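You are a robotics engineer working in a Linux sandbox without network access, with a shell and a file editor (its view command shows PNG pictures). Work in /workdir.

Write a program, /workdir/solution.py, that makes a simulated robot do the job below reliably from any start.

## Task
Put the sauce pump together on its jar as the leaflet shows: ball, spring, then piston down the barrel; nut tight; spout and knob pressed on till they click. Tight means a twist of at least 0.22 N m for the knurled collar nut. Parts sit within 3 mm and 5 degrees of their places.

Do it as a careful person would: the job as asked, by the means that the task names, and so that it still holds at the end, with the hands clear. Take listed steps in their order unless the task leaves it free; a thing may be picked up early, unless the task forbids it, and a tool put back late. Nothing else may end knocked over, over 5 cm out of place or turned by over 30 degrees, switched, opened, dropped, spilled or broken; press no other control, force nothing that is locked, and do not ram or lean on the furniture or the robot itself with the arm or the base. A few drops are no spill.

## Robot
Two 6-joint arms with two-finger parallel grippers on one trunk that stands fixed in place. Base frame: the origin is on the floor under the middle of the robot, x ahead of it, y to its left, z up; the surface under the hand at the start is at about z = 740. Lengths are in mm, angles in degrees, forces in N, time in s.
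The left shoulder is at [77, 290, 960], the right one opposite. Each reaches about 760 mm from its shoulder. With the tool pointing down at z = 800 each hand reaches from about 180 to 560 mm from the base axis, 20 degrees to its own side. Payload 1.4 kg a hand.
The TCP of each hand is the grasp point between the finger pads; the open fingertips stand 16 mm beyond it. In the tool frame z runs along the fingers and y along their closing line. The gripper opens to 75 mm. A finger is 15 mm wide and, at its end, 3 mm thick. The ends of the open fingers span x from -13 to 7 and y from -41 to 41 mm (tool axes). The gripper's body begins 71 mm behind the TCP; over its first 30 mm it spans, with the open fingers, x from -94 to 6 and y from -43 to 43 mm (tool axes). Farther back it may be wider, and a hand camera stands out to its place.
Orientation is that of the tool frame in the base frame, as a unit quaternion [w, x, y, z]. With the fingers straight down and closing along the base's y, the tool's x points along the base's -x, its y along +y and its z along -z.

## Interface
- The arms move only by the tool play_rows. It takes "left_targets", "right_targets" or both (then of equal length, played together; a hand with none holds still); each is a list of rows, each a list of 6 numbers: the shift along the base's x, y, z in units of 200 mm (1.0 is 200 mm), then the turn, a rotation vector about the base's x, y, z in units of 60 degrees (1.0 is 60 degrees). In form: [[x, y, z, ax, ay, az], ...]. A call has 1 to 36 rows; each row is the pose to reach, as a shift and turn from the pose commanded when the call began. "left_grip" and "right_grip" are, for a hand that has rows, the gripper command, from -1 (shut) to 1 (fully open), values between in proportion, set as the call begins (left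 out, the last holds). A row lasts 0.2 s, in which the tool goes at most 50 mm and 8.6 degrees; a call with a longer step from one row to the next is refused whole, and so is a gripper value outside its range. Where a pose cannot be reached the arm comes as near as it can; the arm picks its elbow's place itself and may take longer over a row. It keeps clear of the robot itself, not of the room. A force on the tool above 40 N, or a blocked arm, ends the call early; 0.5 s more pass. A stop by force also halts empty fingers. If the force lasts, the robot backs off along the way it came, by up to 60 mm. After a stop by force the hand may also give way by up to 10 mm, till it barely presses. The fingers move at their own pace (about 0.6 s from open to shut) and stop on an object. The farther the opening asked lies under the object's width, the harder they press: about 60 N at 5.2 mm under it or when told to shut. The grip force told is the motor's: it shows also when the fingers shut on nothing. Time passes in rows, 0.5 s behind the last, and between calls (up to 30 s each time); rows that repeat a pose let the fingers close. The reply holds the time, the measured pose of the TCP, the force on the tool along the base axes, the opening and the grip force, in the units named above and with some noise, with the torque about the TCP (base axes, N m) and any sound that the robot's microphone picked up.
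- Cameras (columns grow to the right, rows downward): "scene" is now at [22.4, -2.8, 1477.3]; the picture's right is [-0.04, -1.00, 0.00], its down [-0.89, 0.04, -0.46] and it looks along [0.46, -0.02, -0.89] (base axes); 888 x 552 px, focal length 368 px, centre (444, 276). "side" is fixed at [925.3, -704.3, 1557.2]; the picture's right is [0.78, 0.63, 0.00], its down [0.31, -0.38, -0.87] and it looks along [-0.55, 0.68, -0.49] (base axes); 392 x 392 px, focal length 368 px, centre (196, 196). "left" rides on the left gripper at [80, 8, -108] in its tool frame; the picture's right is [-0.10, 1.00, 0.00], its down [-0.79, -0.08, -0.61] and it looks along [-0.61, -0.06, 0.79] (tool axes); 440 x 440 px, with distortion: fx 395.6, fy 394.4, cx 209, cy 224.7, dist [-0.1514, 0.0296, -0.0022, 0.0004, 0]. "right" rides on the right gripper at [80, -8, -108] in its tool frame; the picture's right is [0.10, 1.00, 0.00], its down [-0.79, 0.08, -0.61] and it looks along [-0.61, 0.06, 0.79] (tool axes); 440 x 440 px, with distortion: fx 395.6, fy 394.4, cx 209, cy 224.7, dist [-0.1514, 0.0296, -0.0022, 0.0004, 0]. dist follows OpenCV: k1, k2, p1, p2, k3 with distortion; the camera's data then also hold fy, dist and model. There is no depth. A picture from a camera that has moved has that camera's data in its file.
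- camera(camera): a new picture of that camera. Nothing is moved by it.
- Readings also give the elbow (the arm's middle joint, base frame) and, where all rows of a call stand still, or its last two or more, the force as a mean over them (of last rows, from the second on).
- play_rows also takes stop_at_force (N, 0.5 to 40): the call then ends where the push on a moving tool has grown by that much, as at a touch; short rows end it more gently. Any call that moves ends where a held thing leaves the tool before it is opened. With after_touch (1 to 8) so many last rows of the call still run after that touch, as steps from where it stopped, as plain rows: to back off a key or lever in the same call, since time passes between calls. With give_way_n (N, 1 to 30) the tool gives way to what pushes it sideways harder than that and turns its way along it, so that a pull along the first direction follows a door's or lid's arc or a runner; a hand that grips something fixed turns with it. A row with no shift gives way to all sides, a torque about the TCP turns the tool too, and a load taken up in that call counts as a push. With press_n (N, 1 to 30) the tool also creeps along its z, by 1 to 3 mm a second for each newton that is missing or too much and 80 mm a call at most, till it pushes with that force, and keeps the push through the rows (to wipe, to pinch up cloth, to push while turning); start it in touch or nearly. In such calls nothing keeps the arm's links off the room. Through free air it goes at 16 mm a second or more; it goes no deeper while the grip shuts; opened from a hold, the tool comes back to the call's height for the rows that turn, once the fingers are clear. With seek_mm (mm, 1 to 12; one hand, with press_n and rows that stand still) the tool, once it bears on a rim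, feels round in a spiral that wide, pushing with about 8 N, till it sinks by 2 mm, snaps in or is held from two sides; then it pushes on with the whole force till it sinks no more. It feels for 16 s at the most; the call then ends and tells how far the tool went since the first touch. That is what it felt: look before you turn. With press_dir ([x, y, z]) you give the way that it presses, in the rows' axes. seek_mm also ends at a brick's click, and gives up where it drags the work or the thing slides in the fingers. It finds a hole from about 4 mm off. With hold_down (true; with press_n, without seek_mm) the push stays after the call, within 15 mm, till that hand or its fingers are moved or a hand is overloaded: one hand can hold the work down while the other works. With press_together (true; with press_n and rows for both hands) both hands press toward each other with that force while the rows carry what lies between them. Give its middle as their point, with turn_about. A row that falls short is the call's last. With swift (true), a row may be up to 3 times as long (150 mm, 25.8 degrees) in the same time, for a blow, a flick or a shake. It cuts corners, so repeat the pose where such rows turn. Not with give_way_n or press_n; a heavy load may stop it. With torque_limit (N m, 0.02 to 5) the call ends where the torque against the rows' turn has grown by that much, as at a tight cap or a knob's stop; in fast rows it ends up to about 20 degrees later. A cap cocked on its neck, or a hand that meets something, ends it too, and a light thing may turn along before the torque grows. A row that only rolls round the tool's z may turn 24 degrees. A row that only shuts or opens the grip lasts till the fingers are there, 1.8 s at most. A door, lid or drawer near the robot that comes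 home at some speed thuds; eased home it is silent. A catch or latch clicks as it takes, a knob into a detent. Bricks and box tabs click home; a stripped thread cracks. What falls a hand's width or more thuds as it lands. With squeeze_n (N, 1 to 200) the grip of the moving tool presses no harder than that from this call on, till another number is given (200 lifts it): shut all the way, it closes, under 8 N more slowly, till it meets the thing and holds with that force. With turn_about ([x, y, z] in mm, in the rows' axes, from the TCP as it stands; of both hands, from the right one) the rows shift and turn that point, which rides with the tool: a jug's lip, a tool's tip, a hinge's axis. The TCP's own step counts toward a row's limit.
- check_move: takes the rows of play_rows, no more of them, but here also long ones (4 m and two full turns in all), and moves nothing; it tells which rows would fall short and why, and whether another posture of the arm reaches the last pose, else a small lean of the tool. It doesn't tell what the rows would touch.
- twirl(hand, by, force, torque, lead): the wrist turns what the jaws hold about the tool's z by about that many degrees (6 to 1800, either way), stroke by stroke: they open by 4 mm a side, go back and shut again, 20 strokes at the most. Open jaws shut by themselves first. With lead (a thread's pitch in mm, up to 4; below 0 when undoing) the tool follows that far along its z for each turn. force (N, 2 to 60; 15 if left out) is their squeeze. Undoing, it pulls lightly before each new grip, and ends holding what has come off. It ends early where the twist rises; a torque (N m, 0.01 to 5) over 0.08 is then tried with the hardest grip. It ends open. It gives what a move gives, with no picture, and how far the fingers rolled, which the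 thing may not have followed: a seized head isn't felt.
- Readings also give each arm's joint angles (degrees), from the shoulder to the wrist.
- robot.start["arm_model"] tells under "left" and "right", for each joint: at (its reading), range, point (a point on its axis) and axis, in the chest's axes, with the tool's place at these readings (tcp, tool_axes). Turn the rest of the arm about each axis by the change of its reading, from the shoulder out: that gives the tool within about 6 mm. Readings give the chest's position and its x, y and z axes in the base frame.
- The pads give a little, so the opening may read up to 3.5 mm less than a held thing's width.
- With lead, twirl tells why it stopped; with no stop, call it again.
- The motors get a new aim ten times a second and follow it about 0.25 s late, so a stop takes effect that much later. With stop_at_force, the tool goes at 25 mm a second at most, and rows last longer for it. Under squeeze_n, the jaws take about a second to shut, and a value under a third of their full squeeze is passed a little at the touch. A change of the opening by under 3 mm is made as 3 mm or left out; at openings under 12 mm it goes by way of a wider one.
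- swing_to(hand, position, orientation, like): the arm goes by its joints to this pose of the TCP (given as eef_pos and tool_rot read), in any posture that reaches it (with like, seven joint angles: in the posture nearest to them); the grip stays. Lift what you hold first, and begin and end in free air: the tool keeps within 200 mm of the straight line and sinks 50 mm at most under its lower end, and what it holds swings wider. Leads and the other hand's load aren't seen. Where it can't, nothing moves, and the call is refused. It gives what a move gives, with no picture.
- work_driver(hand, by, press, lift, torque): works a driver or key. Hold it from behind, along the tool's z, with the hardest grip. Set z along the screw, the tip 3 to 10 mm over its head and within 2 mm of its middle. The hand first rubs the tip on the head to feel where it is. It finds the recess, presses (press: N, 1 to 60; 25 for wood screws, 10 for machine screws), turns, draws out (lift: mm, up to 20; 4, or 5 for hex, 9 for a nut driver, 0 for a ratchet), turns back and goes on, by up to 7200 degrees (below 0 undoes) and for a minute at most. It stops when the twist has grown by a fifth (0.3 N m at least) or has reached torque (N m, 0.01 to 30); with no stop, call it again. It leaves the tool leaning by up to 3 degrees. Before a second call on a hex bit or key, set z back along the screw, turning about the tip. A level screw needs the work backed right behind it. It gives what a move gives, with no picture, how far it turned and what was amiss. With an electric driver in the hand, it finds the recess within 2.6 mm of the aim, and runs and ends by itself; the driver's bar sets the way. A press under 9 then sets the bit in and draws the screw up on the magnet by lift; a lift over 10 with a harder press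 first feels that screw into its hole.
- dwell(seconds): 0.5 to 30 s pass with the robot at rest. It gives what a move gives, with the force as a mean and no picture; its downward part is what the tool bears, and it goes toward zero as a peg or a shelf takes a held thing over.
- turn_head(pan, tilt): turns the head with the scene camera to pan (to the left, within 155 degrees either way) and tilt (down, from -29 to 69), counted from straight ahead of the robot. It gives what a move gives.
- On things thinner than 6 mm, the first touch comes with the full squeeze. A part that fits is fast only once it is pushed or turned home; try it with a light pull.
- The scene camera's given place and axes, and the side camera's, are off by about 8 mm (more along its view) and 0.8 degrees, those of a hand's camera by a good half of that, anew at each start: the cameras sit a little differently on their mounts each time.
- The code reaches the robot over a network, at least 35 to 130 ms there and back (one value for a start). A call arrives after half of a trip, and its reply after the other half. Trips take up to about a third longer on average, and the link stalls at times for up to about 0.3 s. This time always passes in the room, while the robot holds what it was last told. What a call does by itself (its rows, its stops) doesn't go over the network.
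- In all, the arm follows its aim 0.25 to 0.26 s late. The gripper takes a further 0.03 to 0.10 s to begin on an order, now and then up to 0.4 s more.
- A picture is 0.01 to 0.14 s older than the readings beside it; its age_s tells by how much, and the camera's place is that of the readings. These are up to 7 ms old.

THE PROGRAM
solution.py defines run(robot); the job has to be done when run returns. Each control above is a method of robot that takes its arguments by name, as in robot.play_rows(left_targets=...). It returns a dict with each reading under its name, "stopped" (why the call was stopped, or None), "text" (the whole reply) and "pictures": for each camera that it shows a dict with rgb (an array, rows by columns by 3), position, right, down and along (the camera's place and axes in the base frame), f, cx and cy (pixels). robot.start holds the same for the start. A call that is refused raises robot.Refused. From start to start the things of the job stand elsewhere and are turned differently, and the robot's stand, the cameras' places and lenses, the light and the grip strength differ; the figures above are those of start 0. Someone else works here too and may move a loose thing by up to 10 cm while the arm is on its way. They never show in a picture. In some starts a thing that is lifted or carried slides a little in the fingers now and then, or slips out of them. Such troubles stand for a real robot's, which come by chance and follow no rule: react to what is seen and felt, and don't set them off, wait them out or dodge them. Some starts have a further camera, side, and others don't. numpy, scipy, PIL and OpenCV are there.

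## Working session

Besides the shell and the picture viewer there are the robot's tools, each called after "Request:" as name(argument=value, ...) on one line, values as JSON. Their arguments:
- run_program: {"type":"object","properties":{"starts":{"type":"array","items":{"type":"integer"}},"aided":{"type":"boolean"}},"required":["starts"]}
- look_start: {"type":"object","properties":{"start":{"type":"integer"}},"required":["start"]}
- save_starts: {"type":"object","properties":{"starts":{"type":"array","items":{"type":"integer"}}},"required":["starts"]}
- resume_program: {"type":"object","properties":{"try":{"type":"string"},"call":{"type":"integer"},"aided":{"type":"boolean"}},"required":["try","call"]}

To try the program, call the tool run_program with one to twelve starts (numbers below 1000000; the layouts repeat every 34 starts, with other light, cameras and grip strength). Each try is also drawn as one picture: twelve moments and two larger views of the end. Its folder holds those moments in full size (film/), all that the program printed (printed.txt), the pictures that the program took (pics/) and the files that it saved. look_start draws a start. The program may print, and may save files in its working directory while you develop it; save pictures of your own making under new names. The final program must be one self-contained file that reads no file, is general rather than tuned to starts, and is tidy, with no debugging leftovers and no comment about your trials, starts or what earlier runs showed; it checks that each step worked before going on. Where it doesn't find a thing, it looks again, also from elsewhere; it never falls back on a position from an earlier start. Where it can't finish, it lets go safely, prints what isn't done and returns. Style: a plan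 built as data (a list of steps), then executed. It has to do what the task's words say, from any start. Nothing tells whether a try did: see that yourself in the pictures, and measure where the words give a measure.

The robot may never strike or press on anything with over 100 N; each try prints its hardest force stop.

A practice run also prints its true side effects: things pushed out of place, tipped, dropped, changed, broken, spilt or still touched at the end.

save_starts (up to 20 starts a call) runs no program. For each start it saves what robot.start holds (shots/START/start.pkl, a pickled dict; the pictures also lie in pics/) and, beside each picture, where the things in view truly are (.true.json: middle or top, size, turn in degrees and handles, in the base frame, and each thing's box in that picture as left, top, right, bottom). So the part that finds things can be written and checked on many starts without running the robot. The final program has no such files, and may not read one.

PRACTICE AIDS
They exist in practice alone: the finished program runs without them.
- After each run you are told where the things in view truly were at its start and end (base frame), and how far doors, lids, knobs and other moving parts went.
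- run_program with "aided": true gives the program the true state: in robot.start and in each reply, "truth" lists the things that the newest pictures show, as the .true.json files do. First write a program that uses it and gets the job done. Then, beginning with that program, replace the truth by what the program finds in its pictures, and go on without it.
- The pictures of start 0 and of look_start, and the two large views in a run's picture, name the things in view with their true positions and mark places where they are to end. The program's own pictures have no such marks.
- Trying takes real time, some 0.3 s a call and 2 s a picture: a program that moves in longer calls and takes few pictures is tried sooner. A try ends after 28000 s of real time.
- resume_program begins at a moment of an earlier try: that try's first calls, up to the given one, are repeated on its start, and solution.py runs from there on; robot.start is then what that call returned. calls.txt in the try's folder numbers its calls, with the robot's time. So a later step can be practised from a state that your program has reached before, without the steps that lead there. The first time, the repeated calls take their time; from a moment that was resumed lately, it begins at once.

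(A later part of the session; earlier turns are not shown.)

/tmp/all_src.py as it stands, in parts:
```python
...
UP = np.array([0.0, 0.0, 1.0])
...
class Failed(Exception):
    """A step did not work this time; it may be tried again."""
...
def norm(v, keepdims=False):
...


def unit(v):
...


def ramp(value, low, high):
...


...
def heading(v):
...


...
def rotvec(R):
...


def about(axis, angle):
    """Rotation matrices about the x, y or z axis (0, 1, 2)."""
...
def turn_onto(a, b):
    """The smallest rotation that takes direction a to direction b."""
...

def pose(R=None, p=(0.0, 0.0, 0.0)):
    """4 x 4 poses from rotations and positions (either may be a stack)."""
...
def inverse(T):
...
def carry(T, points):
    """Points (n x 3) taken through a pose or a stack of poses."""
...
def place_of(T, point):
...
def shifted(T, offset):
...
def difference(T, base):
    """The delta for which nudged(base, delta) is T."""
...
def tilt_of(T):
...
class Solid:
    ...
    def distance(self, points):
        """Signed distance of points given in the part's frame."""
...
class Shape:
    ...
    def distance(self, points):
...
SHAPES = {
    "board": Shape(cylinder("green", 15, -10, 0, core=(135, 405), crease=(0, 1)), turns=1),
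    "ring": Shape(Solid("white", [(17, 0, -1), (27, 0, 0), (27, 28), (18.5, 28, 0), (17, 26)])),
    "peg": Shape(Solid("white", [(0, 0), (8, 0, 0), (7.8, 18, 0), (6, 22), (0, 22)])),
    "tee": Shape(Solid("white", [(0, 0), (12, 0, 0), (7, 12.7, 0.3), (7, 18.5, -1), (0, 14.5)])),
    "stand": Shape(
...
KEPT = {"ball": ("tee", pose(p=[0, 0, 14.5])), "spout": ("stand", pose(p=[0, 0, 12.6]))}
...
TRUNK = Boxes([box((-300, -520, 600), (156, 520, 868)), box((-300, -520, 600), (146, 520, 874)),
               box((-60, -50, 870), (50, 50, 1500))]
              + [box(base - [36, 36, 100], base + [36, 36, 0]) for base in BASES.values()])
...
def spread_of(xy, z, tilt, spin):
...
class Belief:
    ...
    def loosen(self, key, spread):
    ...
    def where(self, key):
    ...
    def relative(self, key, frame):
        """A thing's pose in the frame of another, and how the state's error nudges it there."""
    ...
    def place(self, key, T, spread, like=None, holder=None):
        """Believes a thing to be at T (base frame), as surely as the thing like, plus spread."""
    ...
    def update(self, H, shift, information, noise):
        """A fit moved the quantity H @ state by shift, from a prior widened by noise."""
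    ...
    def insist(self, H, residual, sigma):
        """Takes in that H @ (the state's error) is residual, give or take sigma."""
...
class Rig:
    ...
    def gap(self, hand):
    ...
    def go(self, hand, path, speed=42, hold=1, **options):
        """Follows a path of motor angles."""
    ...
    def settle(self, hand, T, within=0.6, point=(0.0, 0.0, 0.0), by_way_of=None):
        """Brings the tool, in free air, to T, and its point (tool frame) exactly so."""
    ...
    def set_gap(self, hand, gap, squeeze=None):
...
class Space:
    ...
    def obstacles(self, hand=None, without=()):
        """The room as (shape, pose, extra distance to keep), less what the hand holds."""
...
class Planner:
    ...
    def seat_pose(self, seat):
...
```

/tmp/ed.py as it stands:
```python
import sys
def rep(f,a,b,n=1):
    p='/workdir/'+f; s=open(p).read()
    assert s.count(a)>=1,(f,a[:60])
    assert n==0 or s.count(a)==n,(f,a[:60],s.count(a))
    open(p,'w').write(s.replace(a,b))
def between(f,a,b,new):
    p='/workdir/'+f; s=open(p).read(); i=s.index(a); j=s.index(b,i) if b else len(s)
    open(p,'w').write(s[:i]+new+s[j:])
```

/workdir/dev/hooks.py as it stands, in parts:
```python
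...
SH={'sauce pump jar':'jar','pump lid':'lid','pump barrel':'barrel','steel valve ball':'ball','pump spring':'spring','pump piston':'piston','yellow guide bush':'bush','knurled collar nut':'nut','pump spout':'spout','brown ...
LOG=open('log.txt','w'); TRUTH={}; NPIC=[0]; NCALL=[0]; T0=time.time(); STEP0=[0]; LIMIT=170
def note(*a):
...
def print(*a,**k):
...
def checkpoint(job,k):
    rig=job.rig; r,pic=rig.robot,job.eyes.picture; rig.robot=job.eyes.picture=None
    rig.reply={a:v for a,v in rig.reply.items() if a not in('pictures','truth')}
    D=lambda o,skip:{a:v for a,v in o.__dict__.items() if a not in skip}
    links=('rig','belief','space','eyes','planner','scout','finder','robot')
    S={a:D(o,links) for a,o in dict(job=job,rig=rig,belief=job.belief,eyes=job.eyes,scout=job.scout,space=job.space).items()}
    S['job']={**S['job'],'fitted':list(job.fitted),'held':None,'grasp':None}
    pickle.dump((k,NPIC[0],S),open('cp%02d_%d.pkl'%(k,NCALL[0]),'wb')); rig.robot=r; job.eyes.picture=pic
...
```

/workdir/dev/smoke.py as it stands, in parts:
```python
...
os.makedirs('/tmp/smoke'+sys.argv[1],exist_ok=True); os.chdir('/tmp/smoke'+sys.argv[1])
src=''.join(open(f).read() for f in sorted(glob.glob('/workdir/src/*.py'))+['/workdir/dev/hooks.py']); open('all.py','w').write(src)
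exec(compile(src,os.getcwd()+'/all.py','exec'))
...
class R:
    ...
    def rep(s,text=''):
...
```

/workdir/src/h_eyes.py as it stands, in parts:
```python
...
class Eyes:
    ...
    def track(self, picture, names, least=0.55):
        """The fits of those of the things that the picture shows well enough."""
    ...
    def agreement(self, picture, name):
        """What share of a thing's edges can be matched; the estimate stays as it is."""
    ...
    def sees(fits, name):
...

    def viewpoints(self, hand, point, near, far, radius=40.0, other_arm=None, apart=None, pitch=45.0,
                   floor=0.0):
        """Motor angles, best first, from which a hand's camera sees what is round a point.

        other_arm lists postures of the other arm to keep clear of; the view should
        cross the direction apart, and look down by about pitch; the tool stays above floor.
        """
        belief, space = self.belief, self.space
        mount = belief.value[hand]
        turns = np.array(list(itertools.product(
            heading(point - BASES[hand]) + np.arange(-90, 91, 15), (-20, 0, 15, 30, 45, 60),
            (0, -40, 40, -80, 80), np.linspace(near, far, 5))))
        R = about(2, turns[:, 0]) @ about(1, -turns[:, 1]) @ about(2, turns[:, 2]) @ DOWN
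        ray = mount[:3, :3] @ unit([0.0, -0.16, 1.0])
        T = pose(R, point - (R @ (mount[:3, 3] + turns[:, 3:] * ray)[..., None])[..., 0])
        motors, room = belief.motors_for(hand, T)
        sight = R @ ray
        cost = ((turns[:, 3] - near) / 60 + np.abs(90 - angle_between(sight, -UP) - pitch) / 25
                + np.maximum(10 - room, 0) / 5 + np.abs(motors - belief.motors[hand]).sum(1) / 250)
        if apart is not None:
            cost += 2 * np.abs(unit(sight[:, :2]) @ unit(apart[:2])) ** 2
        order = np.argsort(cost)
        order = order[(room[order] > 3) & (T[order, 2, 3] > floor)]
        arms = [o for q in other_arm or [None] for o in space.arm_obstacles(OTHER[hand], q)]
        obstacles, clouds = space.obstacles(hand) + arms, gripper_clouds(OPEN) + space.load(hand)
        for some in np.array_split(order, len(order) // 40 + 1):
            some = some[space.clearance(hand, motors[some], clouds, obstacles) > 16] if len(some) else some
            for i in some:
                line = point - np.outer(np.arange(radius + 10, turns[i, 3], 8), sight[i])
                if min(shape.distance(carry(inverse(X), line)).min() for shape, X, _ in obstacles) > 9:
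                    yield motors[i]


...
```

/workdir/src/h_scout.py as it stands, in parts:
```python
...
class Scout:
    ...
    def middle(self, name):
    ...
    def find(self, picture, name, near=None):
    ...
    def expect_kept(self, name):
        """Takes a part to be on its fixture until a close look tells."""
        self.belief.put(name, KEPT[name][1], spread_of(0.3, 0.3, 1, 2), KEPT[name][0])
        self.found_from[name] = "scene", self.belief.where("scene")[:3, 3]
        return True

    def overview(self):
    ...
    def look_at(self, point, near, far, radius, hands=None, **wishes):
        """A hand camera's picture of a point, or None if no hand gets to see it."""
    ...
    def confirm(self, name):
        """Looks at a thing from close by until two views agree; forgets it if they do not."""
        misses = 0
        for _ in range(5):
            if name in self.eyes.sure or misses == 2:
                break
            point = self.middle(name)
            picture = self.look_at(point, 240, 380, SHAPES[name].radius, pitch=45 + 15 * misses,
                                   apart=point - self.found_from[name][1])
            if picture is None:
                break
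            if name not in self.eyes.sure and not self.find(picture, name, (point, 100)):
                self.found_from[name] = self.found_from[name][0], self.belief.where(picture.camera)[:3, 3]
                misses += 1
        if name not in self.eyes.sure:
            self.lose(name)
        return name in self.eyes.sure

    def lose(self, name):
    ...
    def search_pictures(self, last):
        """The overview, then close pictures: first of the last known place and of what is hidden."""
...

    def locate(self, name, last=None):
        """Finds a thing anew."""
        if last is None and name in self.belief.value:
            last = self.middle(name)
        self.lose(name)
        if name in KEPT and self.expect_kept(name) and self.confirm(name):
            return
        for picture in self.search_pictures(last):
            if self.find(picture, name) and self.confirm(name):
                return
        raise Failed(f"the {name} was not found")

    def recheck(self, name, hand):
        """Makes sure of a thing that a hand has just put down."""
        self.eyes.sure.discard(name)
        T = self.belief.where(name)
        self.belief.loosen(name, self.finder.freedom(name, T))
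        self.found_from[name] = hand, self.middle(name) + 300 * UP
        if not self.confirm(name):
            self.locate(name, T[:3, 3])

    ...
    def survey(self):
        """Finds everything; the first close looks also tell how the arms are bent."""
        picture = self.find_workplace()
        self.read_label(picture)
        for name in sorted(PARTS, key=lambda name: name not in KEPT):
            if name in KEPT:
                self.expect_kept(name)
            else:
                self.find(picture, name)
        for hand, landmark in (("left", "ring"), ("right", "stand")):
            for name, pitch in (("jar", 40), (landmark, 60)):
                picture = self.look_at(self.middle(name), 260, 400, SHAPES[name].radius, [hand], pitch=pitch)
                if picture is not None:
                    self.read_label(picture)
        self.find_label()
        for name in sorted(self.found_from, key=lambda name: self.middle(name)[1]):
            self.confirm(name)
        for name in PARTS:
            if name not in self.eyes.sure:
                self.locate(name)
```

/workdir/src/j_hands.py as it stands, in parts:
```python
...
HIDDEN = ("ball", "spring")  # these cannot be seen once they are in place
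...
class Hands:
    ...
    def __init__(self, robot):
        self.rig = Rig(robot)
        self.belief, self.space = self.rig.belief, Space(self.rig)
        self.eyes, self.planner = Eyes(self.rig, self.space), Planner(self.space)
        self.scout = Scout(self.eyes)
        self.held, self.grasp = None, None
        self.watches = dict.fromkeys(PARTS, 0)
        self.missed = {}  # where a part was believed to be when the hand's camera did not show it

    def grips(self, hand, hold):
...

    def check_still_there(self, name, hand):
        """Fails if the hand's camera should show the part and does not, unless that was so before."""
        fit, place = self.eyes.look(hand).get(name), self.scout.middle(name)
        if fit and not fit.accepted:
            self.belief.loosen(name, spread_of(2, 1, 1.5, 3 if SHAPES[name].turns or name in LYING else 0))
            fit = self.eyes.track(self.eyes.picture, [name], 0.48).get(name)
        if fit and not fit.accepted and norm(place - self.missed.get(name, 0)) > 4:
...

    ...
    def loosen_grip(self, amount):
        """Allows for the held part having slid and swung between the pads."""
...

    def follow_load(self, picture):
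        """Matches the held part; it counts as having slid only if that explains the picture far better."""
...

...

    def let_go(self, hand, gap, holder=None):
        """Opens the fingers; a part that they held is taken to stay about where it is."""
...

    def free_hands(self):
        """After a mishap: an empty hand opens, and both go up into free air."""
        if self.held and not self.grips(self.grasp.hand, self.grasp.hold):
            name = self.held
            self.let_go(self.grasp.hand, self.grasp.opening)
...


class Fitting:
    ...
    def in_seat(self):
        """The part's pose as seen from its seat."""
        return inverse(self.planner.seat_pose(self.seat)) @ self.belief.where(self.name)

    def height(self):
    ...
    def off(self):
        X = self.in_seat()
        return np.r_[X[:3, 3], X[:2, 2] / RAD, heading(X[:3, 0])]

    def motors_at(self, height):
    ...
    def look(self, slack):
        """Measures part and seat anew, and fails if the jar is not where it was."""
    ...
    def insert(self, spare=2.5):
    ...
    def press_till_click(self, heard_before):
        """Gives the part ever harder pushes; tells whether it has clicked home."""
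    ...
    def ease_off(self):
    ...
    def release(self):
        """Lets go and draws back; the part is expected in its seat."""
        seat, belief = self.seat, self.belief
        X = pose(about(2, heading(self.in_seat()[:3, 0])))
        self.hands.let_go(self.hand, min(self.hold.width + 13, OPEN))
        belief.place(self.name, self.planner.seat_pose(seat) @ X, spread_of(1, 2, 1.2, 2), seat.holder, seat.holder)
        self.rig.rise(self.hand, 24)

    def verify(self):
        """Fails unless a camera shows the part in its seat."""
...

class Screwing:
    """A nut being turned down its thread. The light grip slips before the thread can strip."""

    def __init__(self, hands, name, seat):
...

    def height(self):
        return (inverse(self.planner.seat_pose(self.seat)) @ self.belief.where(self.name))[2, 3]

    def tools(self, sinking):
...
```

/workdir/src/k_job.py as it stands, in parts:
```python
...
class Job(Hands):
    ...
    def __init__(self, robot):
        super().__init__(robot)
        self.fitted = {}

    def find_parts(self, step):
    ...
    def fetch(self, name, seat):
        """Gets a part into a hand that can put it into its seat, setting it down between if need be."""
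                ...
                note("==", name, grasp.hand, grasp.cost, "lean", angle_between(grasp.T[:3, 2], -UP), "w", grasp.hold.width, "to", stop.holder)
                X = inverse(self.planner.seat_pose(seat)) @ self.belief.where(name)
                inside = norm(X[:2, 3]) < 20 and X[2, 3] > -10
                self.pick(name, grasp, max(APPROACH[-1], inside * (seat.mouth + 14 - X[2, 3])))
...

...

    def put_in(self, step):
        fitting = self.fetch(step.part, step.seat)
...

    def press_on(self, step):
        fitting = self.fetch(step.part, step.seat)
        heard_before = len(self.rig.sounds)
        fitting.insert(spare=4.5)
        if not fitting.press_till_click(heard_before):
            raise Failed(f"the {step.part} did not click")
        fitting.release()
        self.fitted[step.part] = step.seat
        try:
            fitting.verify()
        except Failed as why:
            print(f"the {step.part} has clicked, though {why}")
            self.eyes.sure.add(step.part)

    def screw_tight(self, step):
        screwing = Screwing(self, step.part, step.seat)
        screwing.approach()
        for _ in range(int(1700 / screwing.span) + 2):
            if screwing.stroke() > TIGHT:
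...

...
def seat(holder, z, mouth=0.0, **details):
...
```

```bash
cd /workdir && cat > /tmp/e3.py <<'EOF'
exec(open('/workdir/dev/ed.py').read())
rep('src/h_eyes.py','''    def viewpoints(self, hand, point, near, far, radius=40.0, other_arm=None, apart=None, pitch=45.0,
                   floor=0.0):
        """Motor angles, best first, from which a hand's camera sees what is round a point.

        other_arm lists postures of the other arm to keep clear of; the view should
        cross the direction apart, and look down by about pitch; the tool stays above floor.
        """''','''    def hidden(self, name, places):
        """For places of a camera, how many of a thing's two ends and middle are behind something."""
        points = carry(self.belief.where(name), np.outer([0.2, 1, 1.8], SHAPES[name].middle))
        lines = points[:, None] + unit(places[:, None] - points)[:, :, None] * np.arange(16, 230, 12)[:, None]
        gaps = TRUNK.distance(lines).min(-1) - 8
        for shape, X, _ in self.space.obstacles(without=(name, "board"))[1:]:
            gaps = np.minimum(gaps, shape.distance(carry(inverse(X), lines)).min(-1))
        return ramp(gaps, 14, 2).sum(-1)

    def viewpoints(self, hand, point, near, far, radius=40.0, other_arm=None, apart=None, pitch=45.0,
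                   floor=0.0, whole=None):
        """Motor angles, best first, from which a hand's camera sees what is round a point.

        other_arm lists postures of the other arm to keep clear of; the view should cross the
        direction apart, look down by about pitch and show all of the thing named whole;
        the tool stays above floor.
        """''')
rep('src/h_eyes.py','''        order = np.argsort(cost)
        order = order[(room[order] > 3) & (T[order, 2, 3] > floor)]
''','''        order = np.flatnonzero((room > 3) & (T[:, 2, 3] > floor))
        if whole and len(order):
            cost[order] += 2 * self.hidden(whole, point - sight[order] * turns[order, 3:])
        order = order[np.argsort(cost[order])]
''')
rep('src/h_eyes.py','''                if min(shape.distance(carry(inverse(X), line)).min() for shape, X, _ in obstacles) > 9:''',
'''                if min(shape.distance(carry(inverse(X), line)).min()
                       for shape, X, _ in [*obstacles, (TRUNK, pose(), 0.0)]) > 9:''')
rep('src/h_scout.py','''pitch=45 + 15 * misses,
                                   apart=point - self.found_from[name][1])''','''pitch=45 + 15 * misses,
                                   apart=point - self.found_from[name][1], whole=name)''')
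rep('src/h_scout.py','''        self.found_from[name] = "scene", self.belief.where("scene")[:3, 3]
        return True
''','''        self.found_from[name] = "scene", self.belief.where("scene")[:3, 3]
''')
rep('src/h_scout.py','''        if name in KEPT and self.expect_kept(name) and self.confirm(name):
            return
''','''        if name in KEPT:
            self.expect_kept(name)
            if self.confirm(name):
                return
''')
# slides are judged by the hand's own camera first
between('src/j_hands.py','    def follow_load(self','    def let_go(self','''    def follow_load(self, picture, may_have_slid):
        """Matches the held part; it counts as having slid only if that explains the picture far better."""
        name, before = self.held, self.belief.P.copy()
        if may_have_slid:
            stayed = self.eyes.agreement(picture, name)
            self.loosen_grip(4)
            slid = self.eyes.agreement(picture, name)
            if slid < max(0.7, stayed + (0.2 if name == "spring" else 0.08)):
                self.belief.P = before
            note("load", picture.camera, stayed, slid)
        return self.eyes.sees(self.eyes.track(picture, [name], 0.6), name)

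    def check_grip(self):
        if not self.grips(self.grasp.hand, self.grasp.hold):
            raise Failed(f"the {self.held} has slipped out")

    def look_at_load(self, cameras, slack):
        """Measures how the part sits in the hand, and lists what else was seen."""
        name, seen, followed = self.held, set(), False
        self.check_grip()
        self.loosen_grip(slack)
        for camera in cameras:
            seen.update(thing for thing, fit in self.eyes.look(camera, without=name).items() if fit.accepted)
            if name != "ball":
                followed |= self.follow_load(self.eyes.picture, not followed)
        note("in hand", difference(self.belief.value[name], inverse(self.grasp.T)), self.rig.gap(self.grasp.hand))
        return seen

''')
rep('src/j_hands.py','''        X = pose(about(2, heading(self.in_seat()[:3, 0])))
        self.hands.let_go(''','''        X = pose(about(2, heading(self.in_seat()[:3, 0])))
        self.hands.check_grip()
        self.hands.let_go(''')
rep('src/j_hands.py','''

class Screwing:''','''
    def straighten(self):
        """Turns the seated part, if need be, until it points as its seat does."""
        hands, rig, belief, name = self.hands, self.rig, self.belief, self.name
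        for _ in range(3):
            belief.loosen(name, spread_of(0.3, 0.3, 0.3, 4))
            self.verify()
            if abs(heading(self.in_seat()[:3, 0])) < 2.3:
                return
            rig.settle(self.hand, belief.where(name) @ hands.grasp.T, 1.0)
            rig.set_gap(self.hand, 0, self.hold.squeeze)
            belief.place(name, belief.where(name), spread_of(0.3, 0.3, 0.3, 0.3), like=name, holder=self.hand)
            hands.held = name
            rig.go(self.hand, [self.motors_at(0)], 4)
            self.release()
        raise Failed(f"the {name} does not point the right way")


class Screwing:''')
between('src/k_job.py','    def press_on(self','    def screw_tight(self','''    def press_on(self, step):
        if step.part not in self.fitted:
            self.pressing = self.fetch(step.part, step.seat)
            heard_before = len(self.rig.sounds)
            self.pressing.insert(spare=4.5)
            if not self.pressing.press_till_click(heard_before):
                raise Failed(f"the {step.part} did not click")
            self.fitted[step.part] = step.seat
            self.pressing.ease_off()
        if self.held:
            self.pressing.release()
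        try:
            self.pressing.straighten() if step.seat.facing else self.pressing.verify()
        except Failed as why:
            print(f"the {step.part} has clicked, though {why}")
            self.eyes.sure.add(step.part)

''')
rep('src/k_job.py','''        self.fitted = {}
''','''        self.pressing = None
''')
rep('src/j_hands.py','''        self.held, self.grasp = None, None
''','''        self.held, self.grasp, self.fitted = None, None, {}
''')
rep('src/j_hands.py','''        """After a mishap: an empty hand opens, and both go up into free air."""
        if self.held and not self.grips(self.grasp.hand, self.grasp.hold):
''','''        """After a mishap: a hand that is empty or holds a part that is fast opens, and both go up."""
        if self.held in self.fitted:
            self.let_go(self.grasp.hand, self.grasp.opening, self.fitted[self.held].holder)
        if self.held and not self.grips(self.grasp.hand, self.grasp.hold):
''')
rep('dev/hooks.py','LIMIT=170','LIMIT=330')
rep('dev/hooks.py',"'held':None,'grasp':None}","'held':None,'grasp':None,'pressing':None}")
EOF
python3 /tmp/e3.py; cat dev/smoke.py | head -40
```

```text
# kinematic stand-in for the robot: catches crashes and planning failures.  usage: smoke.py START [checkpoint]
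import sys,os,pickle,json,glob,numpy as np,time
sys.path.insert(0,'/workdir')
from scipy.spatial.transform import Rotation as Ro
from tr import truth
os.makedirs('/tmp/smoke'+sys.argv[1],exist_ok=True); os.chdir('/tmp/smoke'+sys.argv[1])
src=''.join(open(f).read() for f in sorted(glob.glob('/workdir/src/*.py'))+['/workdir/dev/hooks.py']); open('all.py','w').write(src)
exec(compile(src,os.getcwd()+'/all.py','exec'))
lib=open('/workdir/dev/lib.py').read(); exec(lib[lib.index('def tpose'):lib.index('def overlay')]); exec(open('/workdir/dev/world.py').read())
i=int(sys.argv[1]); JOB=[None]
class R:
    class Refused(Exception): pass
    def __init__(s):
        s.start=pickle.load(open(f'/workdir/shots/{i%34}/start.pkl','rb')); s.r={k:v for k,v in s.start.items() if k!='pictures'}
        s.T={h:reading_pose(s.start,h) for h in('left','right')}
        s.m={h:inverse(s.T[h])@camera_pose(s.start['pictures'][h]) for h in s.T}; s.n=0; s.sq=0
    def rep(s,text=''):
        for h,T in s.T.items():
            q=Ro.from_matrix(T[:3,:3]).as_quat(); s.r[h+'_eef_pos']=T[:3,3].tolist(); s.r[h+'_tool_rot']=[q[3],*q[:3]]
        s.r['time_s']=s.n*.2
        return {**s.r,'stopped':None,'text':text,'pictures':{}}
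    def play_rows(s,**k):
        f=sys._getframe(); names=[]; grasp=None
        while f: names.append(f.f_code.co_name); grasp=grasp or f.f_locals.get('grasp') or getattr(f.f_locals.get('self'),'grasp',None); f=f.f_back
        for h in s.T:
            if h+'_targets' in k:
                rows=np.array(k[h+'_targets'])*np.r_[[200]*3,[60]*3]; assert 1<=len(rows)<=36
                Ts=np.array([s.T[h]]+[nudged(s.T[h],r) for r in rows]); d=difference(Ts[1:],Ts[:-1])
                assert norm(d[:,:3]).max()<50 and norm(d[:,3:]).max()<8.6,d
                if solve(h,Ts[1:])[1].min()<-2.5: note('CHECK ROOM',solve(h,Ts[1:])[1].min(),names[2:8])
                s.T[h]=Ts[-1]; s.n+=len(rows)+2.5
                if h+'_grip' in k:
                    g=(k[h+'_grip']+1)*37.5; s.r[h+'_finger_gap']=g or grasp.hold.width-1; s.r[h+'_finger_force']=0 if g else 15; s.sq+=(g==0 and 'screw_tight' in names)
                s.r[h+'_moment']=[0,0,.6*(s.sq>3)]
        return s.rep('heard: snap' if 'press_till_click' in names else '')
    def check_move(s,**k): return {'text':'every row is in reach'}
    def camera(s,camera):
        d=dict(s.start['pictures'][camera]); d['rgb']=d['rgb'][:24,:24]
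        if camera in s.T:
            C=s.T[camera]@s.m[camera]; d.update(position=C[:3,3],right=C[:3,0],down=C[:3,1],along=C[:3,2])
```

```bash
cd /workdir && cat > /tmp/e4.py <<'EOF'
exec(open('/workdir/dev/ed.py').read())
rep('src/j_hands.py','''        self.hands.check_grip()
''','')
rep('src/j_hands.py','''    def check_grip(self):
        if not self.grips(self.grasp.hand, self.grasp.hold):
            raise Failed(f"the {self.held} has slipped out")

''','')
rep('src/j_hands.py','''        self.check_grip()
''','''        if not self.grips(self.grasp.hand, self.grasp.hold):
            raise Failed(f"the {name} has slipped out")
''')
rep('src/j_hands.py','''    def check_still_there(self''','''    def in_seat(self, name, seat):
        """A part's pose as seen from a seat."""
        return inverse(self.planner.seat_pose(seat)) @ self.belief.where(name)

    def sits(self, name, seat):
        """Whether a part, as it was last seen, is in its seat; if so, the estimate is drawn to that."""
        X = self.in_seat(name, seat)
        note("seated", name, X[:3, 3], tilt_of(X), heading(X[:3, 0]))
        if norm(X[:2, 3]) > 3 or abs(X[2, 3]) > 2.8 or tilt_of(X) > 5:
            return False
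        H = self.belief.relative(name, seat.holder)[1][:5]
        self.belief.insist(H, np.r_[-X[:3, 3], rotvec(turn_onto(X[:3, 2], UP))[:2]], [0.5, 0.5, 0.6, 0.8, 0.8])
        return True

    def check_still_there(self''')
rep('src/j_hands.py','''        """The part's pose as seen from its seat."""
        return inverse(self.planner.seat_pose(self.seat)) @ self.belief.where(self.name)
''','''        return self.hands.in_seat(self.name, self.seat)
''')
between('src/j_hands.py','''        X = self.in_seat()
        note("seated"''','''
    def straighten''','''        if not self.hands.sits(name, self.seat):
            raise Failed(f"the {name} does not sit in its place")
''')
rep('src/j_hands.py','''        return (inverse(self.planner.seat_pose(self.seat)) @ self.belief.where(self.name))[2, 3]
''','''        return self.hands.in_seat(self.name, self.seat)[2, 3]
''')
rep('src/k_job.py','''                X = inverse(self.planner.seat_pose(seat)) @ self.belief.where(name)
''','''                X = self.in_seat(name, seat)
''')
between('src/k_job.py','    def put_in(self','    def press_on(self','''    def fell_into_place(self, name, seat):
        """Looks for a part that was lost over its seat; tells whether it has got there by itself."""
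        if self.held or name in self.eyes.sure or name not in self.belief.value:
            return False
        X = self.in_seat(name, seat)
        if norm(X[:2, 3]) > 12:
            return False
        if name in HIDDEN:
            return not self.scout.search(name)
        T = self.planner.seat_pose(seat) @ pose(about(2, heading(X[:3, 0])))
        return self.scout.find_over(name, T, seat.holder, seat.mouth + 10) and self.sits(name, seat)

    def put_in(self, step):
        if not self.fell_into_place(step.part, step.seat):
            fitting = self.fetch(step.part, step.seat)
            fitting.insert()
            fitting.release()
            if step.part in HIDDEN:
                self.scout.lose(step.part)
            else:
                fitting.verify()
        self.fitted[step.part] = step.seat

''')
rep('src/k_job.py','''            self.pressing = self.fetch(''','''            self.fell_into_place(step.part, step.seat)
            self.pressing = self.fetch(''')
between('src/h_scout.py','    def locate(self','    def recheck(self','''    def search(self, name, last=None):
        """Looks for a thing anew, all over the table if need be; tells whether it was found."""
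        if last is None and name in self.belief.value:
            last = self.middle(name)
        self.lose(name)
        if name in KEPT:
            self.expect_kept(name)
            if self.confirm(name):
                return True
        return any(self.find(picture, name) and self.confirm(name) for picture in self.search_pictures(last))

    def locate(self, name, last=None):
        if not self.search(name, last):
            raise Failed(f"the {name} was not found")

    def find_over(self, name, T, holder, top):
        """Looks for a part at the pose T, or caught up to so high over it; tells whether it is there."""
        def agreement(height):
            self.belief.place(name, shifted(T, height * UP), spread_of(1.5, 2.5, 3, 5), holder, holder)
            return self.eyes.agreement(picture, name)

        for pitch in (25, 45):
            self.lose(name)
            picture = self.look_at(place_of(T, SHAPES[name].middle + top / 2 * UP), 220, 360, 60, pitch=pitch)
            if picture is not None and agreement(max(np.arange(0, top, 6.0), key=agreement)) > 0.72:
                self.eyes.track(picture, [name])
                self.eyes.sure.add(name)
                return True
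        return False

''')
EOF
python3 /tmp/e4.py; ./build.sh dev/hooks.py; (timeout 500 python3 dev/smoke.py 2 2>&1 | tail -15) & (timeout 500 python3 dev/smoke.py 5 $(ls -t /workdir/runs/*_start5/cp01_*.pkl | head -1) 2>&1 | tail -15); wait
```

```text
== lid left 0.4 lean 0.0 w 42.6 to jar;== barrel left 1.29 lean 10.0 w 42 to lid;== ball left 0.22 lean 0.0 w 15 to barrel;== spring left 0.2 lean 0.0 w 23 to barrel;== piston left 0.11 lean 10.0 w 12 to barrel;== bush left 1.49 lean 10.0 w 21 to barrel;== nut left 0.36 lean 20.0 w 55.8 to lid;== strokes left lean 35.0 156.0 height 9.0;== spout right 0.69 lean 28.0 w 25.7 to piston;== knob left 1.33 lean 10.0 w 35.8 to spout;END t 403.5 real 16;
The pump is together.
== lid left 0.69 lean 10.0 w 42.6 to jar;== barrel left 2.04 lean 28.0 w 42 to lid;== ball left 1.25 lean 20.0 w 15 to barrel;== spring left 0.36 lean 20.0 w 23 to barrel;== piston left 1.17 lean 76.0 w 12 to barrel;== bush left 4.23 lean 45.0 w 21 to barrel;== nut right 1.75 lean 15.0 w 55.8 to lid;== strokes left lean 35.0 150.0 height 9.0;== spout right 1.67 lean 15.0 w 25.7 to piston;== knob right 1.89 lean 20.0 w 35.8 to spout;END t 423.6 real 25;
The pump is together.
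```

Request:
run_program(starts=[141,158,168,136,142,144,145,150], aided=true)

```text
start 141: the program ran to its end; ended at 627 s after 372 calls; force stops 0; side effects: none; picture: runs/030_start141/film.png
truly, at the start (base frame, mm): sauce pump jar middle [389.0, -40.0, 810.0], turned 166.0 degrees; pump lid middle [374.0, 419.0, 766.0], turned 102.0 degrees; pump barrel middle [482.0, 311.0, 805.0], turned -101.0 degrees; steel valve ball middle [266.0, 215.0, 772.0], turned -91.0 degrees; pump spring middle [480.0, 209.0, 782.0], turned 176.0 degrees; pump piston middle [531.0, 171.0, 776.0], turned 16.0 degrees; yellow guide bush middle [181.0, 36.0, 756.0], turned 1.0 degrees; knurled collar nut middle [198.0, -275.0, 765.0], turned 180.0 degrees; pump spout middle [391.0, -271.0, 779.0], turned -71.0 degrees; brown pump knob middle [279.0, -342.0, 760.0], turned -147.0 degrees; green pump board middle [344.0, 54.0, 759.0], turned -91.0 degrees
truly, at the end (base frame, mm): sauce pump jar middle [389.0, -40.0, 810.0], turned 166.0 degrees; pump lid middle [389.0, -40.0, 878.0], turned -14.0 degrees; pump barrel middle [389.0, -41.0, 849.0], turned -151.0 degrees; pump spring middle [390.0, -40.0, 850.0], turned 143.0 degrees; pump piston middle [390.0, -41.0, 925.0], turned -35.0 degrees; yellow guide bush middle [181.0, 36.0, 756.0], turned 1.0 degrees; knurled collar nut middle [198.0, -275.0, 765.0], turned 180.0 degrees; pump spout middle [391.0, -271.0, 779.0], turned -71.0 degrees; brown pump knob middle [279.0, -342.0, 760.0], turned -147.0 degrees
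hang the barrel in the lid: the left arm was stopped: stopped in row 5 (left hand): the held thing left the tool; the commanded pose is now the measured one
slide the bush down the rod: no free way for the left arm
slide the bush down the rod: no free way for the left arm
slide the bush down the rod: no free way for the left arm
slide the bush down the rod: no free way for the left arm
slide the bush down the rod: no free way for the left arm
slide the bush down the rod: no free way for the left arm
slide the bush down the rod: no free way for the left arm
not done: from slide the bush down the rod

start 158: the program ran to its end; ended at 1067 s after 414 calls; force stops 0; side effects: pump barrel on the floor; picture: runs/030_start158/film.png
truly, at the start (base frame, mm): sauce pump jar middle [473.0, 42.0, 810.0], turned 16.0 degrees; pump lid middle [552.0, 354.0, 766.0], turned 149.0 degrees; pump barrel middle [670.0, -193.0, 758.0], turned 83.0 degrees; steel valve ball middle [380.0, 156.0, 772.0], turned -92.0 degrees; pump spring middle [432.0, 152.0, 782.0], turned -165.0 degrees; pump piston middle [599.0, 123.0, 793.0], turned 5.0 degrees; yellow guide bush middle [297.0, 120.0, 757.0], turned 105.0 degrees; knurled collar nut middle [386.0, -258.0, 765.0], turned -12.0 degrees; pump spout middle [495.0, -332.0, 779.0], turned -72.0 degrees; brown pump knob middle [306.0, -350.0, 760.0], turned -165.0 degrees; green pump board middle [455.0, -6.0, 759.0], turned -92.0 degrees
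truly, at the end (base frame, mm): sauce pump jar middle [473.0, 42.0, 810.0], turned 16.0 degrees; pump lid middle [473.0, 42.0, 878.0], turned -164.0 degrees; pump barrel middle [324.0, 940.0, 19.0], turned 52.0 degrees; steel valve ball middle [380.0, 156.0, 772.0], turned -92.0 degrees; pump spring middle [432.0, 152.0, 782.0], turned -165.0 degrees; pump piston middle [599.0, 123.0, 793.0], turned 5.0 degrees; yellow guide bush middle [297.0, 120.0, 757.0], turned 105.0 degrees; knurled collar nut middle [386.0, -258.0, 765.0], turned -12.0 degrees; pump spout middle [495.0, -332.0, 779.0], turned -72.0 degrees; brown pump knob middle [306.0, -350.0, 760.0], turned -165.0 degrees; sauce pump leaflet middle [765.0, 215.0, 873.0], turned -89.0 degrees; green pump board middle [455.0, -6.0, 759.0], turned -92.0 degrees
hang the barrel in the lid: the right arm was stopped: stopped in row 10 (right hand): the arm was blocked; the commanded pose is now the measured one
hang the barrel in the lid: the right arm does not reach
hang the barrel in the lid: the barrel was not found
CRASH

start 168: the program ran to its end; ended at 1496 s after 703 calls; force stops 0; side effects: none; picture: runs/030_start168/film.png
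truly, at the start (base frame, mm): sauce pump jar middle [476.0, 50.0, 810.0], turned -177.0 degrees; pump lid middle [449.0, 468.0, 766.0], turned 124.0 degrees; pump barrel middle [505.0, 296.0, 805.0], turned 147.0 degrees; steel valve ball middle [315.0, 260.0, 772.0], turned -90.0 degrees; pump spring middle [366.0, 352.0, 782.0], turned -69.0 degrees; pump piston middle [611.0, 184.0, 749.0], turned -93.0 degrees; yellow guide bush middle [231.0, 200.0, 756.0], turned 159.0 degrees; knurled collar nut middle [372.0, -141.0, 765.0], turned 161.0 degrees; pump spout middle [446.0, -224.0, 779.0], turned -70.0 degrees; brown pump knob middle [265.0, -331.0, 756.0], turned 123.0 degrees; green pump board middle [395.0, 100.0, 759.0], turned -90.0 degrees; sauce pump leaflet middle [670.0, 422.0, 873.0], turned -91.0 degrees
truly, at the end (base frame, mm): sauce pump jar middle [476.0, 50.0, 810.0], turned -177.0 degrees; pump lid middle [476.0, 50.0, 878.0], turned 2.0 degrees; pump barrel middle [477.0, 50.0, 849.0], turned 119.0 degrees; pump spring middle [478.0, 49.0, 850.0], turned -110.0 degrees; pump piston middle [477.0, 50.0, 925.0], turned -68.0 degrees; yellow guide bush middle [477.0, 50.0, 910.0], turned 19.0 degrees; knurled collar nut middle [476.0, 50.0, 898.0], turned 169.0 degrees; pump spout middle [475.0, 92.0, 971.0], turned -177.0 degrees; brown pump knob middle [477.0, 50.0, 993.0], turned -112.0 degrees
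The pump is together.

start 136: the program ran to its end; ended at 1059 s after 566 calls; force stops 0; side effects: none; picture: runs/030_start136/film.png
truly, at the start (base frame, mm): sauce pump jar middle [465.0, -15.0, 810.0], turned -85.0 degrees; pump lid middle [518.0, 331.0, 766.0], turned 149.0 degrees; pump barrel middle [362.0, 383.0, 805.0], turned 107.0 degrees; steel valve ball middle [308.0, 215.0, 772.0], turned -90.0 degrees; pump spring middle [249.0, 255.0, 782.0], turned 58.0 degrees; pump piston middle [512.0, 127.0, 793.0], turned 74.0 degrees; yellow guide bush middle [426.0, -142.0, 762.0], turned 41.0 degrees; knurled collar nut middle [269.0, -189.0, 765.0], turned -61.0 degrees; pump spout middle [440.0, -269.0, 779.0], turned -70.0 degrees; brown pump knob middle [257.0, -352.0, 760.0], turned -46.0 degrees; green pump board middle [389.0, 55.0, 759.0], turned -90.0 degrees
truly, at the end (base frame, mm): sauce pump jar middle [465.0, -15.0, 810.0], turned -85.0 degrees; pump lid middle [465.0, -15.0, 878.0], turned 94.0 degrees; pump barrel middle [465.0, -16.0, 849.0], turned 60.0 degrees; pump spring middle [465.0, -17.0, 850.0], turned 28.0 degrees; pump piston middle [465.0, -16.0, 925.0], turned 59.0 degrees; yellow guide bush middle [465.0, -16.0, 910.0], turned 71.0 degrees; knurled collar nut middle [465.0, -15.0, 898.0], turned -101.0 degrees; pump spout middle [423.0, -20.0, 971.0], turned -85.0 degrees; brown pump knob middle [465.0, -16.0, 993.0], turned 67.0 degrees
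press the spout on, over the label: the right arm does not reach
The pump is together.

start 142: the program ran to its end; ended at 547 s after 337 calls; force stops 0; side effects: none; picture: runs/030_start142/film.png
truly, at the start (base frame, mm): sauce pump jar middle [441.0, -7.0, 810.0], turned 121.0 degrees; pump lid middle [482.0, 423.0, 766.0], turned 12.0 degrees; pump barrel middle [469.0, 118.0, 805.0], turned -143.0 degrees; steel valve ball middle [268.0, 234.0, 772.0], turned -90.0 degrees; pump spring middle [213.0, 375.0, 782.0], turned -119.0 degrees; pump piston middle [238.0, 119.0, 793.0], turned -61.0 degrees; yellow guide bush middle [183.0, -39.0, 756.0], turned 63.0 degrees; knurled collar nut middle [273.0, -296.0, 765.0], turned 136.0 degrees; pump spout middle [396.0, -251.0, 779.0], turned -70.0 degrees; brown pump knob middle [391.0, -327.0, 760.0], turned -22.0 degrees; green pump board middle [347.0, 74.0, 759.0], turned -90.0 degrees
truly, at the end (base frame, mm): sauce pump jar middle [441.0, -7.0, 810.0], turned 121.0 degrees; pump lid middle [441.0, -6.0, 878.0], turned -59.0 degrees; pump barrel middle [441.0, -6.0, 849.0], turned -158.0 degrees; pump spring middle [442.0, -6.0, 850.0], turned 104.0 degrees; pump piston middle [441.0, -7.0, 925.0], turned -78.0 degrees; yellow guide bush middle [183.0, -39.0, 756.0], turned 63.0 degrees; knurled collar nut middle [273.0, -296.0, 765.0], turned 136.0 degrees; pump spout middle [396.0, -251.0, 779.0], turned -70.0 degrees; brown pump knob middle [391.0, -327.0, 760.0], turned -22.0 degrees
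slide the bush down the rod: no free way for the right arm
slide the bush down the rod: no free way for the right arm
slide the bush down the rod: no free way for the right arm
slide the bush down the rod: no free way for the right arm
slide the bush down the rod: no free way for the right arm
slide the bush down the rod: no free way for the right arm
slide the bush down the rod: no free way for the right arm
not done: from slide the bush down the rod

start 144: the program ran to its end; ended at 970 s after 535 calls; force stops 0; side effects: none; picture: runs/030_start144/film.png
truly, at the start (base frame, mm): sauce pump jar middle [430.0, 118.0, 810.0], turned 77.0 degrees; pump lid middle [260.0, 450.0, 766.0], turned 108.0 degrees; pump barrel middle [336.0, 288.0, 805.0], turned 167.0 degrees; steel valve ball middle [265.0, 260.0, 772.0], turned -90.0 degrees; pump spring middle [237.0, 65.0, 782.0], turned 155.0 degrees; pump piston middle [400.0, -102.0, 793.0], turned 88.0 degrees; yellow guide bush middle [509.0, -134.0, 756.0], turned 139.0 degrees; knurled collar nut middle [216.0, -144.0, 765.0], turned 116.0 degrees; pump spout middle [396.0, -224.0, 779.0], turned -70.0 degrees; brown pump knob middle [371.0, -304.0, 760.0], turned -54.0 degrees; green pump board middle [345.0, 100.0, 759.0], turned -90.0 degrees; sauce pump leaflet middle [702.0, 341.0, 873.0], turned -82.0 degrees
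truly, at the end (base frame, mm): sauce pump jar middle [430.0, 118.0, 810.0], turned 77.0 degrees; pump lid middle [430.0, 118.0, 878.0], turned 76.0 degrees; pump barrel middle [431.0, 118.0, 849.0], turned 140.0 degrees; pump spring middle [431.0, 117.0, 850.0], turned -170.0 degrees; pump piston middle [431.0, 118.0, 925.0], turned 110.0 degrees; yellow guide bush middle [431.0, 118.0, 910.0], turned 177.0 degrees; knurled collar nut middle [430.0, 118.0, 898.0], turned -125.0 degrees; pump spout middle [472.0, 108.0, 971.0], turned 77.0 degrees; brown pump knob middle [431.0, 118.0, 993.0], turned -7.0 degrees
The pump is together.

start 145: the program ran to its end; ended at 958 s after 331 calls; force stops 0; side effects: none; picture: runs/030_start145/film.png
truly, at the start (base frame, mm): sauce pump jar middle [385.0, 69.0, 810.0], turned 15.0 degrees; pump lid middle [538.0, 381.0, 766.0], turned -155.0 degrees; pump barrel middle [323.0, 206.0, 805.0], turned 97.0 degrees; steel valve ball middle [376.0, 251.0, 772.0], turned -91.0 degrees; pump spring middle [274.0, 306.0, 751.0], turned -95.0 degrees; pump piston middle [596.0, 49.0, 793.0], turned -106.0 degrees; yellow guide bush middle [382.0, -97.0, 762.0], turned 80.0 degrees; knurled collar nut middle [346.0, -181.0, 765.0], turned -162.0 degrees; pump spout middle [500.0, -235.0, 779.0], turned -71.0 degrees; brown pump knob middle [383.0, -336.0, 758.0], turned -25.0 degrees; green pump board middle [454.0, 90.0, 759.0], turned -91.0 degrees
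truly, at the end (base frame, mm): sauce pump jar middle [385.0, 69.0, 810.0], turned 15.0 degrees; pump lid middle [538.0, 381.0, 766.0], turned -155.0 degrees; pump barrel middle [323.0, 206.0, 805.0], turned 97.0 degrees; steel valve ball middle [376.0, 251.0, 772.0], turned -91.0 degrees; pump spring middle [274.0, 306.0, 751.0], turned -95.0 degrees; pump piston middle [596.0, 49.0, 793.0], turned -106.0 degrees; yellow guide bush middle [382.0, -97.0, 762.0], turned 80.0 degrees; knurled collar nut middle [346.0, -181.0, 765.0], turned -162.0 degrees; pump spout middle [500.0, -235.0, 779.0], turned -71.0 degrees; brown pump knob middle [383.0, -336.0, 758.0], turned -25.0 degrees; green pump board middle [454.0, 90.0, 759.0], turned -91.0 degrees
find the parts: the spring was not found
find the parts: the spring was not found
CRASH

start 150: the program ran to its end; ended at 998 s after 519 calls; force stops 0; side effects: none; picture: runs/030_start150/film.png
truly, at the start (base frame, mm): sauce pump jar middle [461.0, -50.0, 810.0], turned -113.0 degrees; pump lid middle [636.0, 221.0, 766.0], turned -100.0 degrees; pump barrel middle [559.0, 327.0, 805.0], turned 8.0 degrees; steel valve ball middle [415.0, 110.0, 772.0], turned -90.0 degrees; pump spring middle [374.0, 217.0, 782.0], turned -59.0 degrees; pump piston middle [515.0, -196.0, 793.0], turned 36.0 degrees; yellow guide bush middle [332.0, -15.0, 756.0], turned 20.0 degrees; knurled collar nut middle [348.0, -292.0, 765.0], turned 89.0 degrees; pump spout middle [546.0, -374.0, 779.0], turned -70.0 degrees; brown pump knob middle [435.0, -379.0, 760.0], turned -14.0 degrees; green pump board middle [495.0, -50.0, 759.0], turned -90.0 degrees
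truly, at the end (base frame, mm): sauce pump jar middle [461.0, -50.0, 810.0], turned -114.0 degrees; pump lid middle [461.0, -50.0, 878.0], turned -114.0 degrees; pump barrel middle [461.0, -51.0, 849.0], turned -25.0 degrees; pump spring middle [460.0, -51.0, 850.0], turned -81.0 degrees; pump piston middle [461.0, -51.0, 925.0], turned 55.0 degrees; yellow guide bush middle [461.0, -51.0, 910.0], turned -44.0 degrees; knurled collar nut middle [461.0, -50.0, 898.0], turned 103.0 degrees; pump spout middle [422.0, -34.0, 971.0], turned -114.0 degrees; brown pump knob middle [461.0, -51.0, 993.0], turned 22.0 degrees
The pump is together.
```

```bash
cd /workdir
awk '/STEP 2/,0' runs/030_start158/log.txt | cut -c1-200 | head -34; echo ....; awk '/STEP 6/,0' runs/030_start141/log.txt | cut -c1-200 | head -12; echo ....; awk '/STEP 6/,0' runs/030_start142/log.txt | cut -c1-200 | head -12
```

```text
[83] #### STEP 2 hang the barrel in the lid t 163.9 real 262
[84] pic 24 scene jar 0.90/6 lid 0.88/1 board 0.93/0 nut 0.90/0 ring 0.89/0 bush 0.89/1 spout 0.83/0 knob 0.87/0 tee 0.84/12 peg 0.89/0 spring 0.90/1 ball 0.87/2 leaflet 0.94/0
[84] == barrel right 1.88 lean 123.0 w 32 to None
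[91] pic 25 right barrel 0.92/2
[93] pic 26 right barrel 0.91/1
[98] at grasp barrel [ 0.4 -0.5 -0.3 -0.   0.1  0. ]
[99] gap 30.8 36.0
[101] load right 0.87 0.87
[101] pic 27 right barrel 0.87/0
[101] in hand [ 1.3  0.   0.2  0.  -0.1 -0. ] 30.8
[107] pic 28 right jar 0.92/4 board 0.84/1 bush 0.80/3 spring 0.88/2
[107] load right 0.65 0.67
[107] pic 28 right barrel 0.65/19
[107] in hand [ 2.4 -0.1  1.8 -0.1 -1.  -0.5] 30.4
[113] pic 29 right jar 0.89/2 board 0.87/1 spring 0.83/2
[113] load right 0.72 0.91
[113] pic 29 right barrel 0.91/4
[113] in hand [ 5.6 -0.1  5.6  0.1  0.7 -0.2] 30.4
[114] set down [ 0.  -2.7  1.8 -0.1 -0.3 59.1] [-1.6 -1.   1.5]
[124] pic 30 left jar 0.90/2 board 0.89/1 ring 0.89/0 bush 0.87/4 tee 0.88/1 spring 0.69/9 ball 0.88/1
[124] pic 30 left barrel 0.90/1
[124] sure barrel [338.2  18.1 768.7] 86.73
[125] pic 31 scene board 0.93/0 nut 0.91/0 bush 0.87/1 spout 0.83/0 piston 0.85/1 knob 0.83/0 leaflet 0.94/0
[125] == barrel right 3.84 lean 88.0 w 42 to lid
[133] pic 32 right board 0.76/1 barrel 0.91/2 bush 0.80/1 tee 0.81/0 spring 0.80/6 ball 0.84/0
[135] pic 33 right board 0.78/0 barrel 0.91/0 bush 0.86/4 tee 0.80/0 ball 0.82/0
[140] at grasp barrel [ 0.2 -0.3  0.2 -0.1  0.   0.1]
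[141] gap 39.8 50.2
[143] pic 34 right board 0.76/3 spring 0.85/11
[143] load right 0.89 0.89
[143] pic 34 right barrel 0.89/6
[143] in hand [-0.8  0.6 -0.4  0.   0.3  0.4] 39.8
[150] load right 0.83 0.83
[150] pic 35 right barrel 0.83/0
....
[301] #### STEP 6 slide the bush down the rod t 564.4 real 784
[302] pic 83 scene jar 0.92/0 lid 0.89/1 board 0.93/0 nut 0.82/0 bush 0.57/0 spout 0.86/2 knob 0.89/0 tee 0.84/0 peg 0.88/0 leaflet 0.94/1
[302] == bush left 4.23 lean 45.0 w 21 to barrel
[305] CHECK left hand would fall short: row 19, 20 (row 19: the arm would meet the robot's body; short by 17.0 mm and 0.0 degrees; no clear posture reaches the last pose fr
[306] CHECK left hand would fall short: row 22 (row 22: the arm would meet the robot's body; short by 7.0 mm and 0.0 degrees; no clear posture reaches the last pose from he
[307] CHECK left hand would fall short: row 18, 19 (row 18: the arm would meet the robot's body; short by 28.0 mm and 1.0 degrees; no clear posture reaches the last pose fr
[308] CHECK left hand would fall short: row 19, 20 (row 19: the arm would meet the robot's body; short by 17.0 mm and 0.0 degrees; no clear posture reaches the last pose fr
[309] CHECK left hand would fall short: row 22 (row 22: the arm would meet the robot's body; short by 7.0 mm and 0.0 degrees; no clear posture reaches the last pose from he
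[310] CHECK left hand would fall short: row 18, 19 (row 18: the arm would meet the robot's body; short by 28.0 mm and 1.0 degrees; no clear posture reaches the last pose fr
[310] PRINT slide the bush down the rod: no free way for the left arm
[315] pic 84 scene jar 0.89/0 lid 0.89/1 board 0.93/0 nut 0.83/0 barrel 0.73/7 bush 0.57/0 spout 0.88/0 knob 0.89/0 tee 0.86/0 peg 0.89/0 leaflet 0.94/1
[315] == bush left 4.23 lean 45.0 w 21 to barrel
....
[268] #### STEP 6 slide the bush down the rod t 491.2 real 664
[269] pic 77 scene jar 0.84/1 lid 0.91/1 board 0.94/2 nut 0.90/0 ring 0.91/0 barrel 0.85/1 bush 0.70/0 spout 0.85/0 piston 0.77/2 !knob 0.31/31 tee 0.88/2 peg 0.88/0
[269] == bush right 4.15 lean 45.0 w 21 to barrel
[272] CHECK right hand would fall short: row 10, 11, 12 (row 10: the arm would meet the robot's body; short by 6.0 mm and 1.0 degrees; no clear posture reaches the last pos
[273] CHECK right hand would fall short: row 12, 13 (row 12: the arm would meet the robot's body; short by 14.0 mm and 0.0 degrees; no clear posture reaches the last pose f
[274] CHECK right hand would fall short: row 10, 11, 12 (row 10: the arm would meet the robot's body; short by 6.0 mm and 1.0 degrees; no clear posture reaches the last pos
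[275] CHECK right hand would fall short: row 10, 11, 12 (row 10: the arm would meet the robot's body; short by 6.0 mm and 1.0 degrees; no clear posture reaches the last pos
[276] CHECK right hand would fall short: row 12, 13 (row 12: the arm would meet the robot's body; short by 14.0 mm and 0.0 degrees; no clear posture reaches the last pose f
[277] CHECK right hand would fall short: row 10, 11, 12 (row 10: the arm would meet the robot's body; short by 6.0 mm and 1.0 degrees; no clear posture reaches the last pos
[277] PRINT slide the bush down the rod: no free way for the right arm
[281] pic 78 scene jar 0.85/0 lid 0.89/1 board 0.93/1 nut 0.90/1 ring 0.92/0 barrel 0.85/1 bush 0.69/0 spout 0.58/3 piston 0.75/2 tee 0.88/2 peg 0.89/1 leaflet 0.94/0
[281] == bush right 4.15 lean 45.0 w 21 to barrel
```

```bash
cd /workdir && grep -E "spring" runs/030_start145/log.txt | cut -c1-150 | head -30
```

```text
[6] find spring 4 0.68: 0.70/0.99/1.00
[6] pic 1 scene spring 0.75/6
[43] find spring 4 0.35: 0.37/0.93/1.00
[46] find spring 4 0.19: 0.40/0.71/1.00
[54] find spring 4 0.68: 0.70/0.99/1.00
[54] pic 14 scene spring 0.70/0
[57] find spring 4 None
[61] find spring 4 0.16: 0.24/0.66/1.00
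[65] find spring 4 None
[71] find spring 4 None
[74] find spring 4 0.40: 0.52/0.82/0.50
[77] find spring 4 0.37: 0.70/0.62/0.47
[83] find spring 4 None
[86] find spring 4 0.46: 0.52/0.95/1.00
[89] find spring 4 0.22: 0.52/0.81/0.51
[92] find spring 2 None
[97] find spring 4 0.63: 0.84/0.64/0.31
[97] pic 25 right spring 0.84/0
[100] pic 26 right !spring 0.08/0
[100] find spring 4 None
[103] pic 27 right !spring 0.14/9
[103] find spring 4 0.17: 0.24/0.75/0.92
[106] find spring 3 0.39: 0.45/0.78/0.76
[109] find spring 3 0.24: 0.29/0.83/0.91
[116] find spring 4 None
[119] find spring 2 None
[122] find spring 4 None
[125] find spring 4 None
[131] find spring 2 None
[134] find spring 4 0.45: 0.55/0.61/0.81
```

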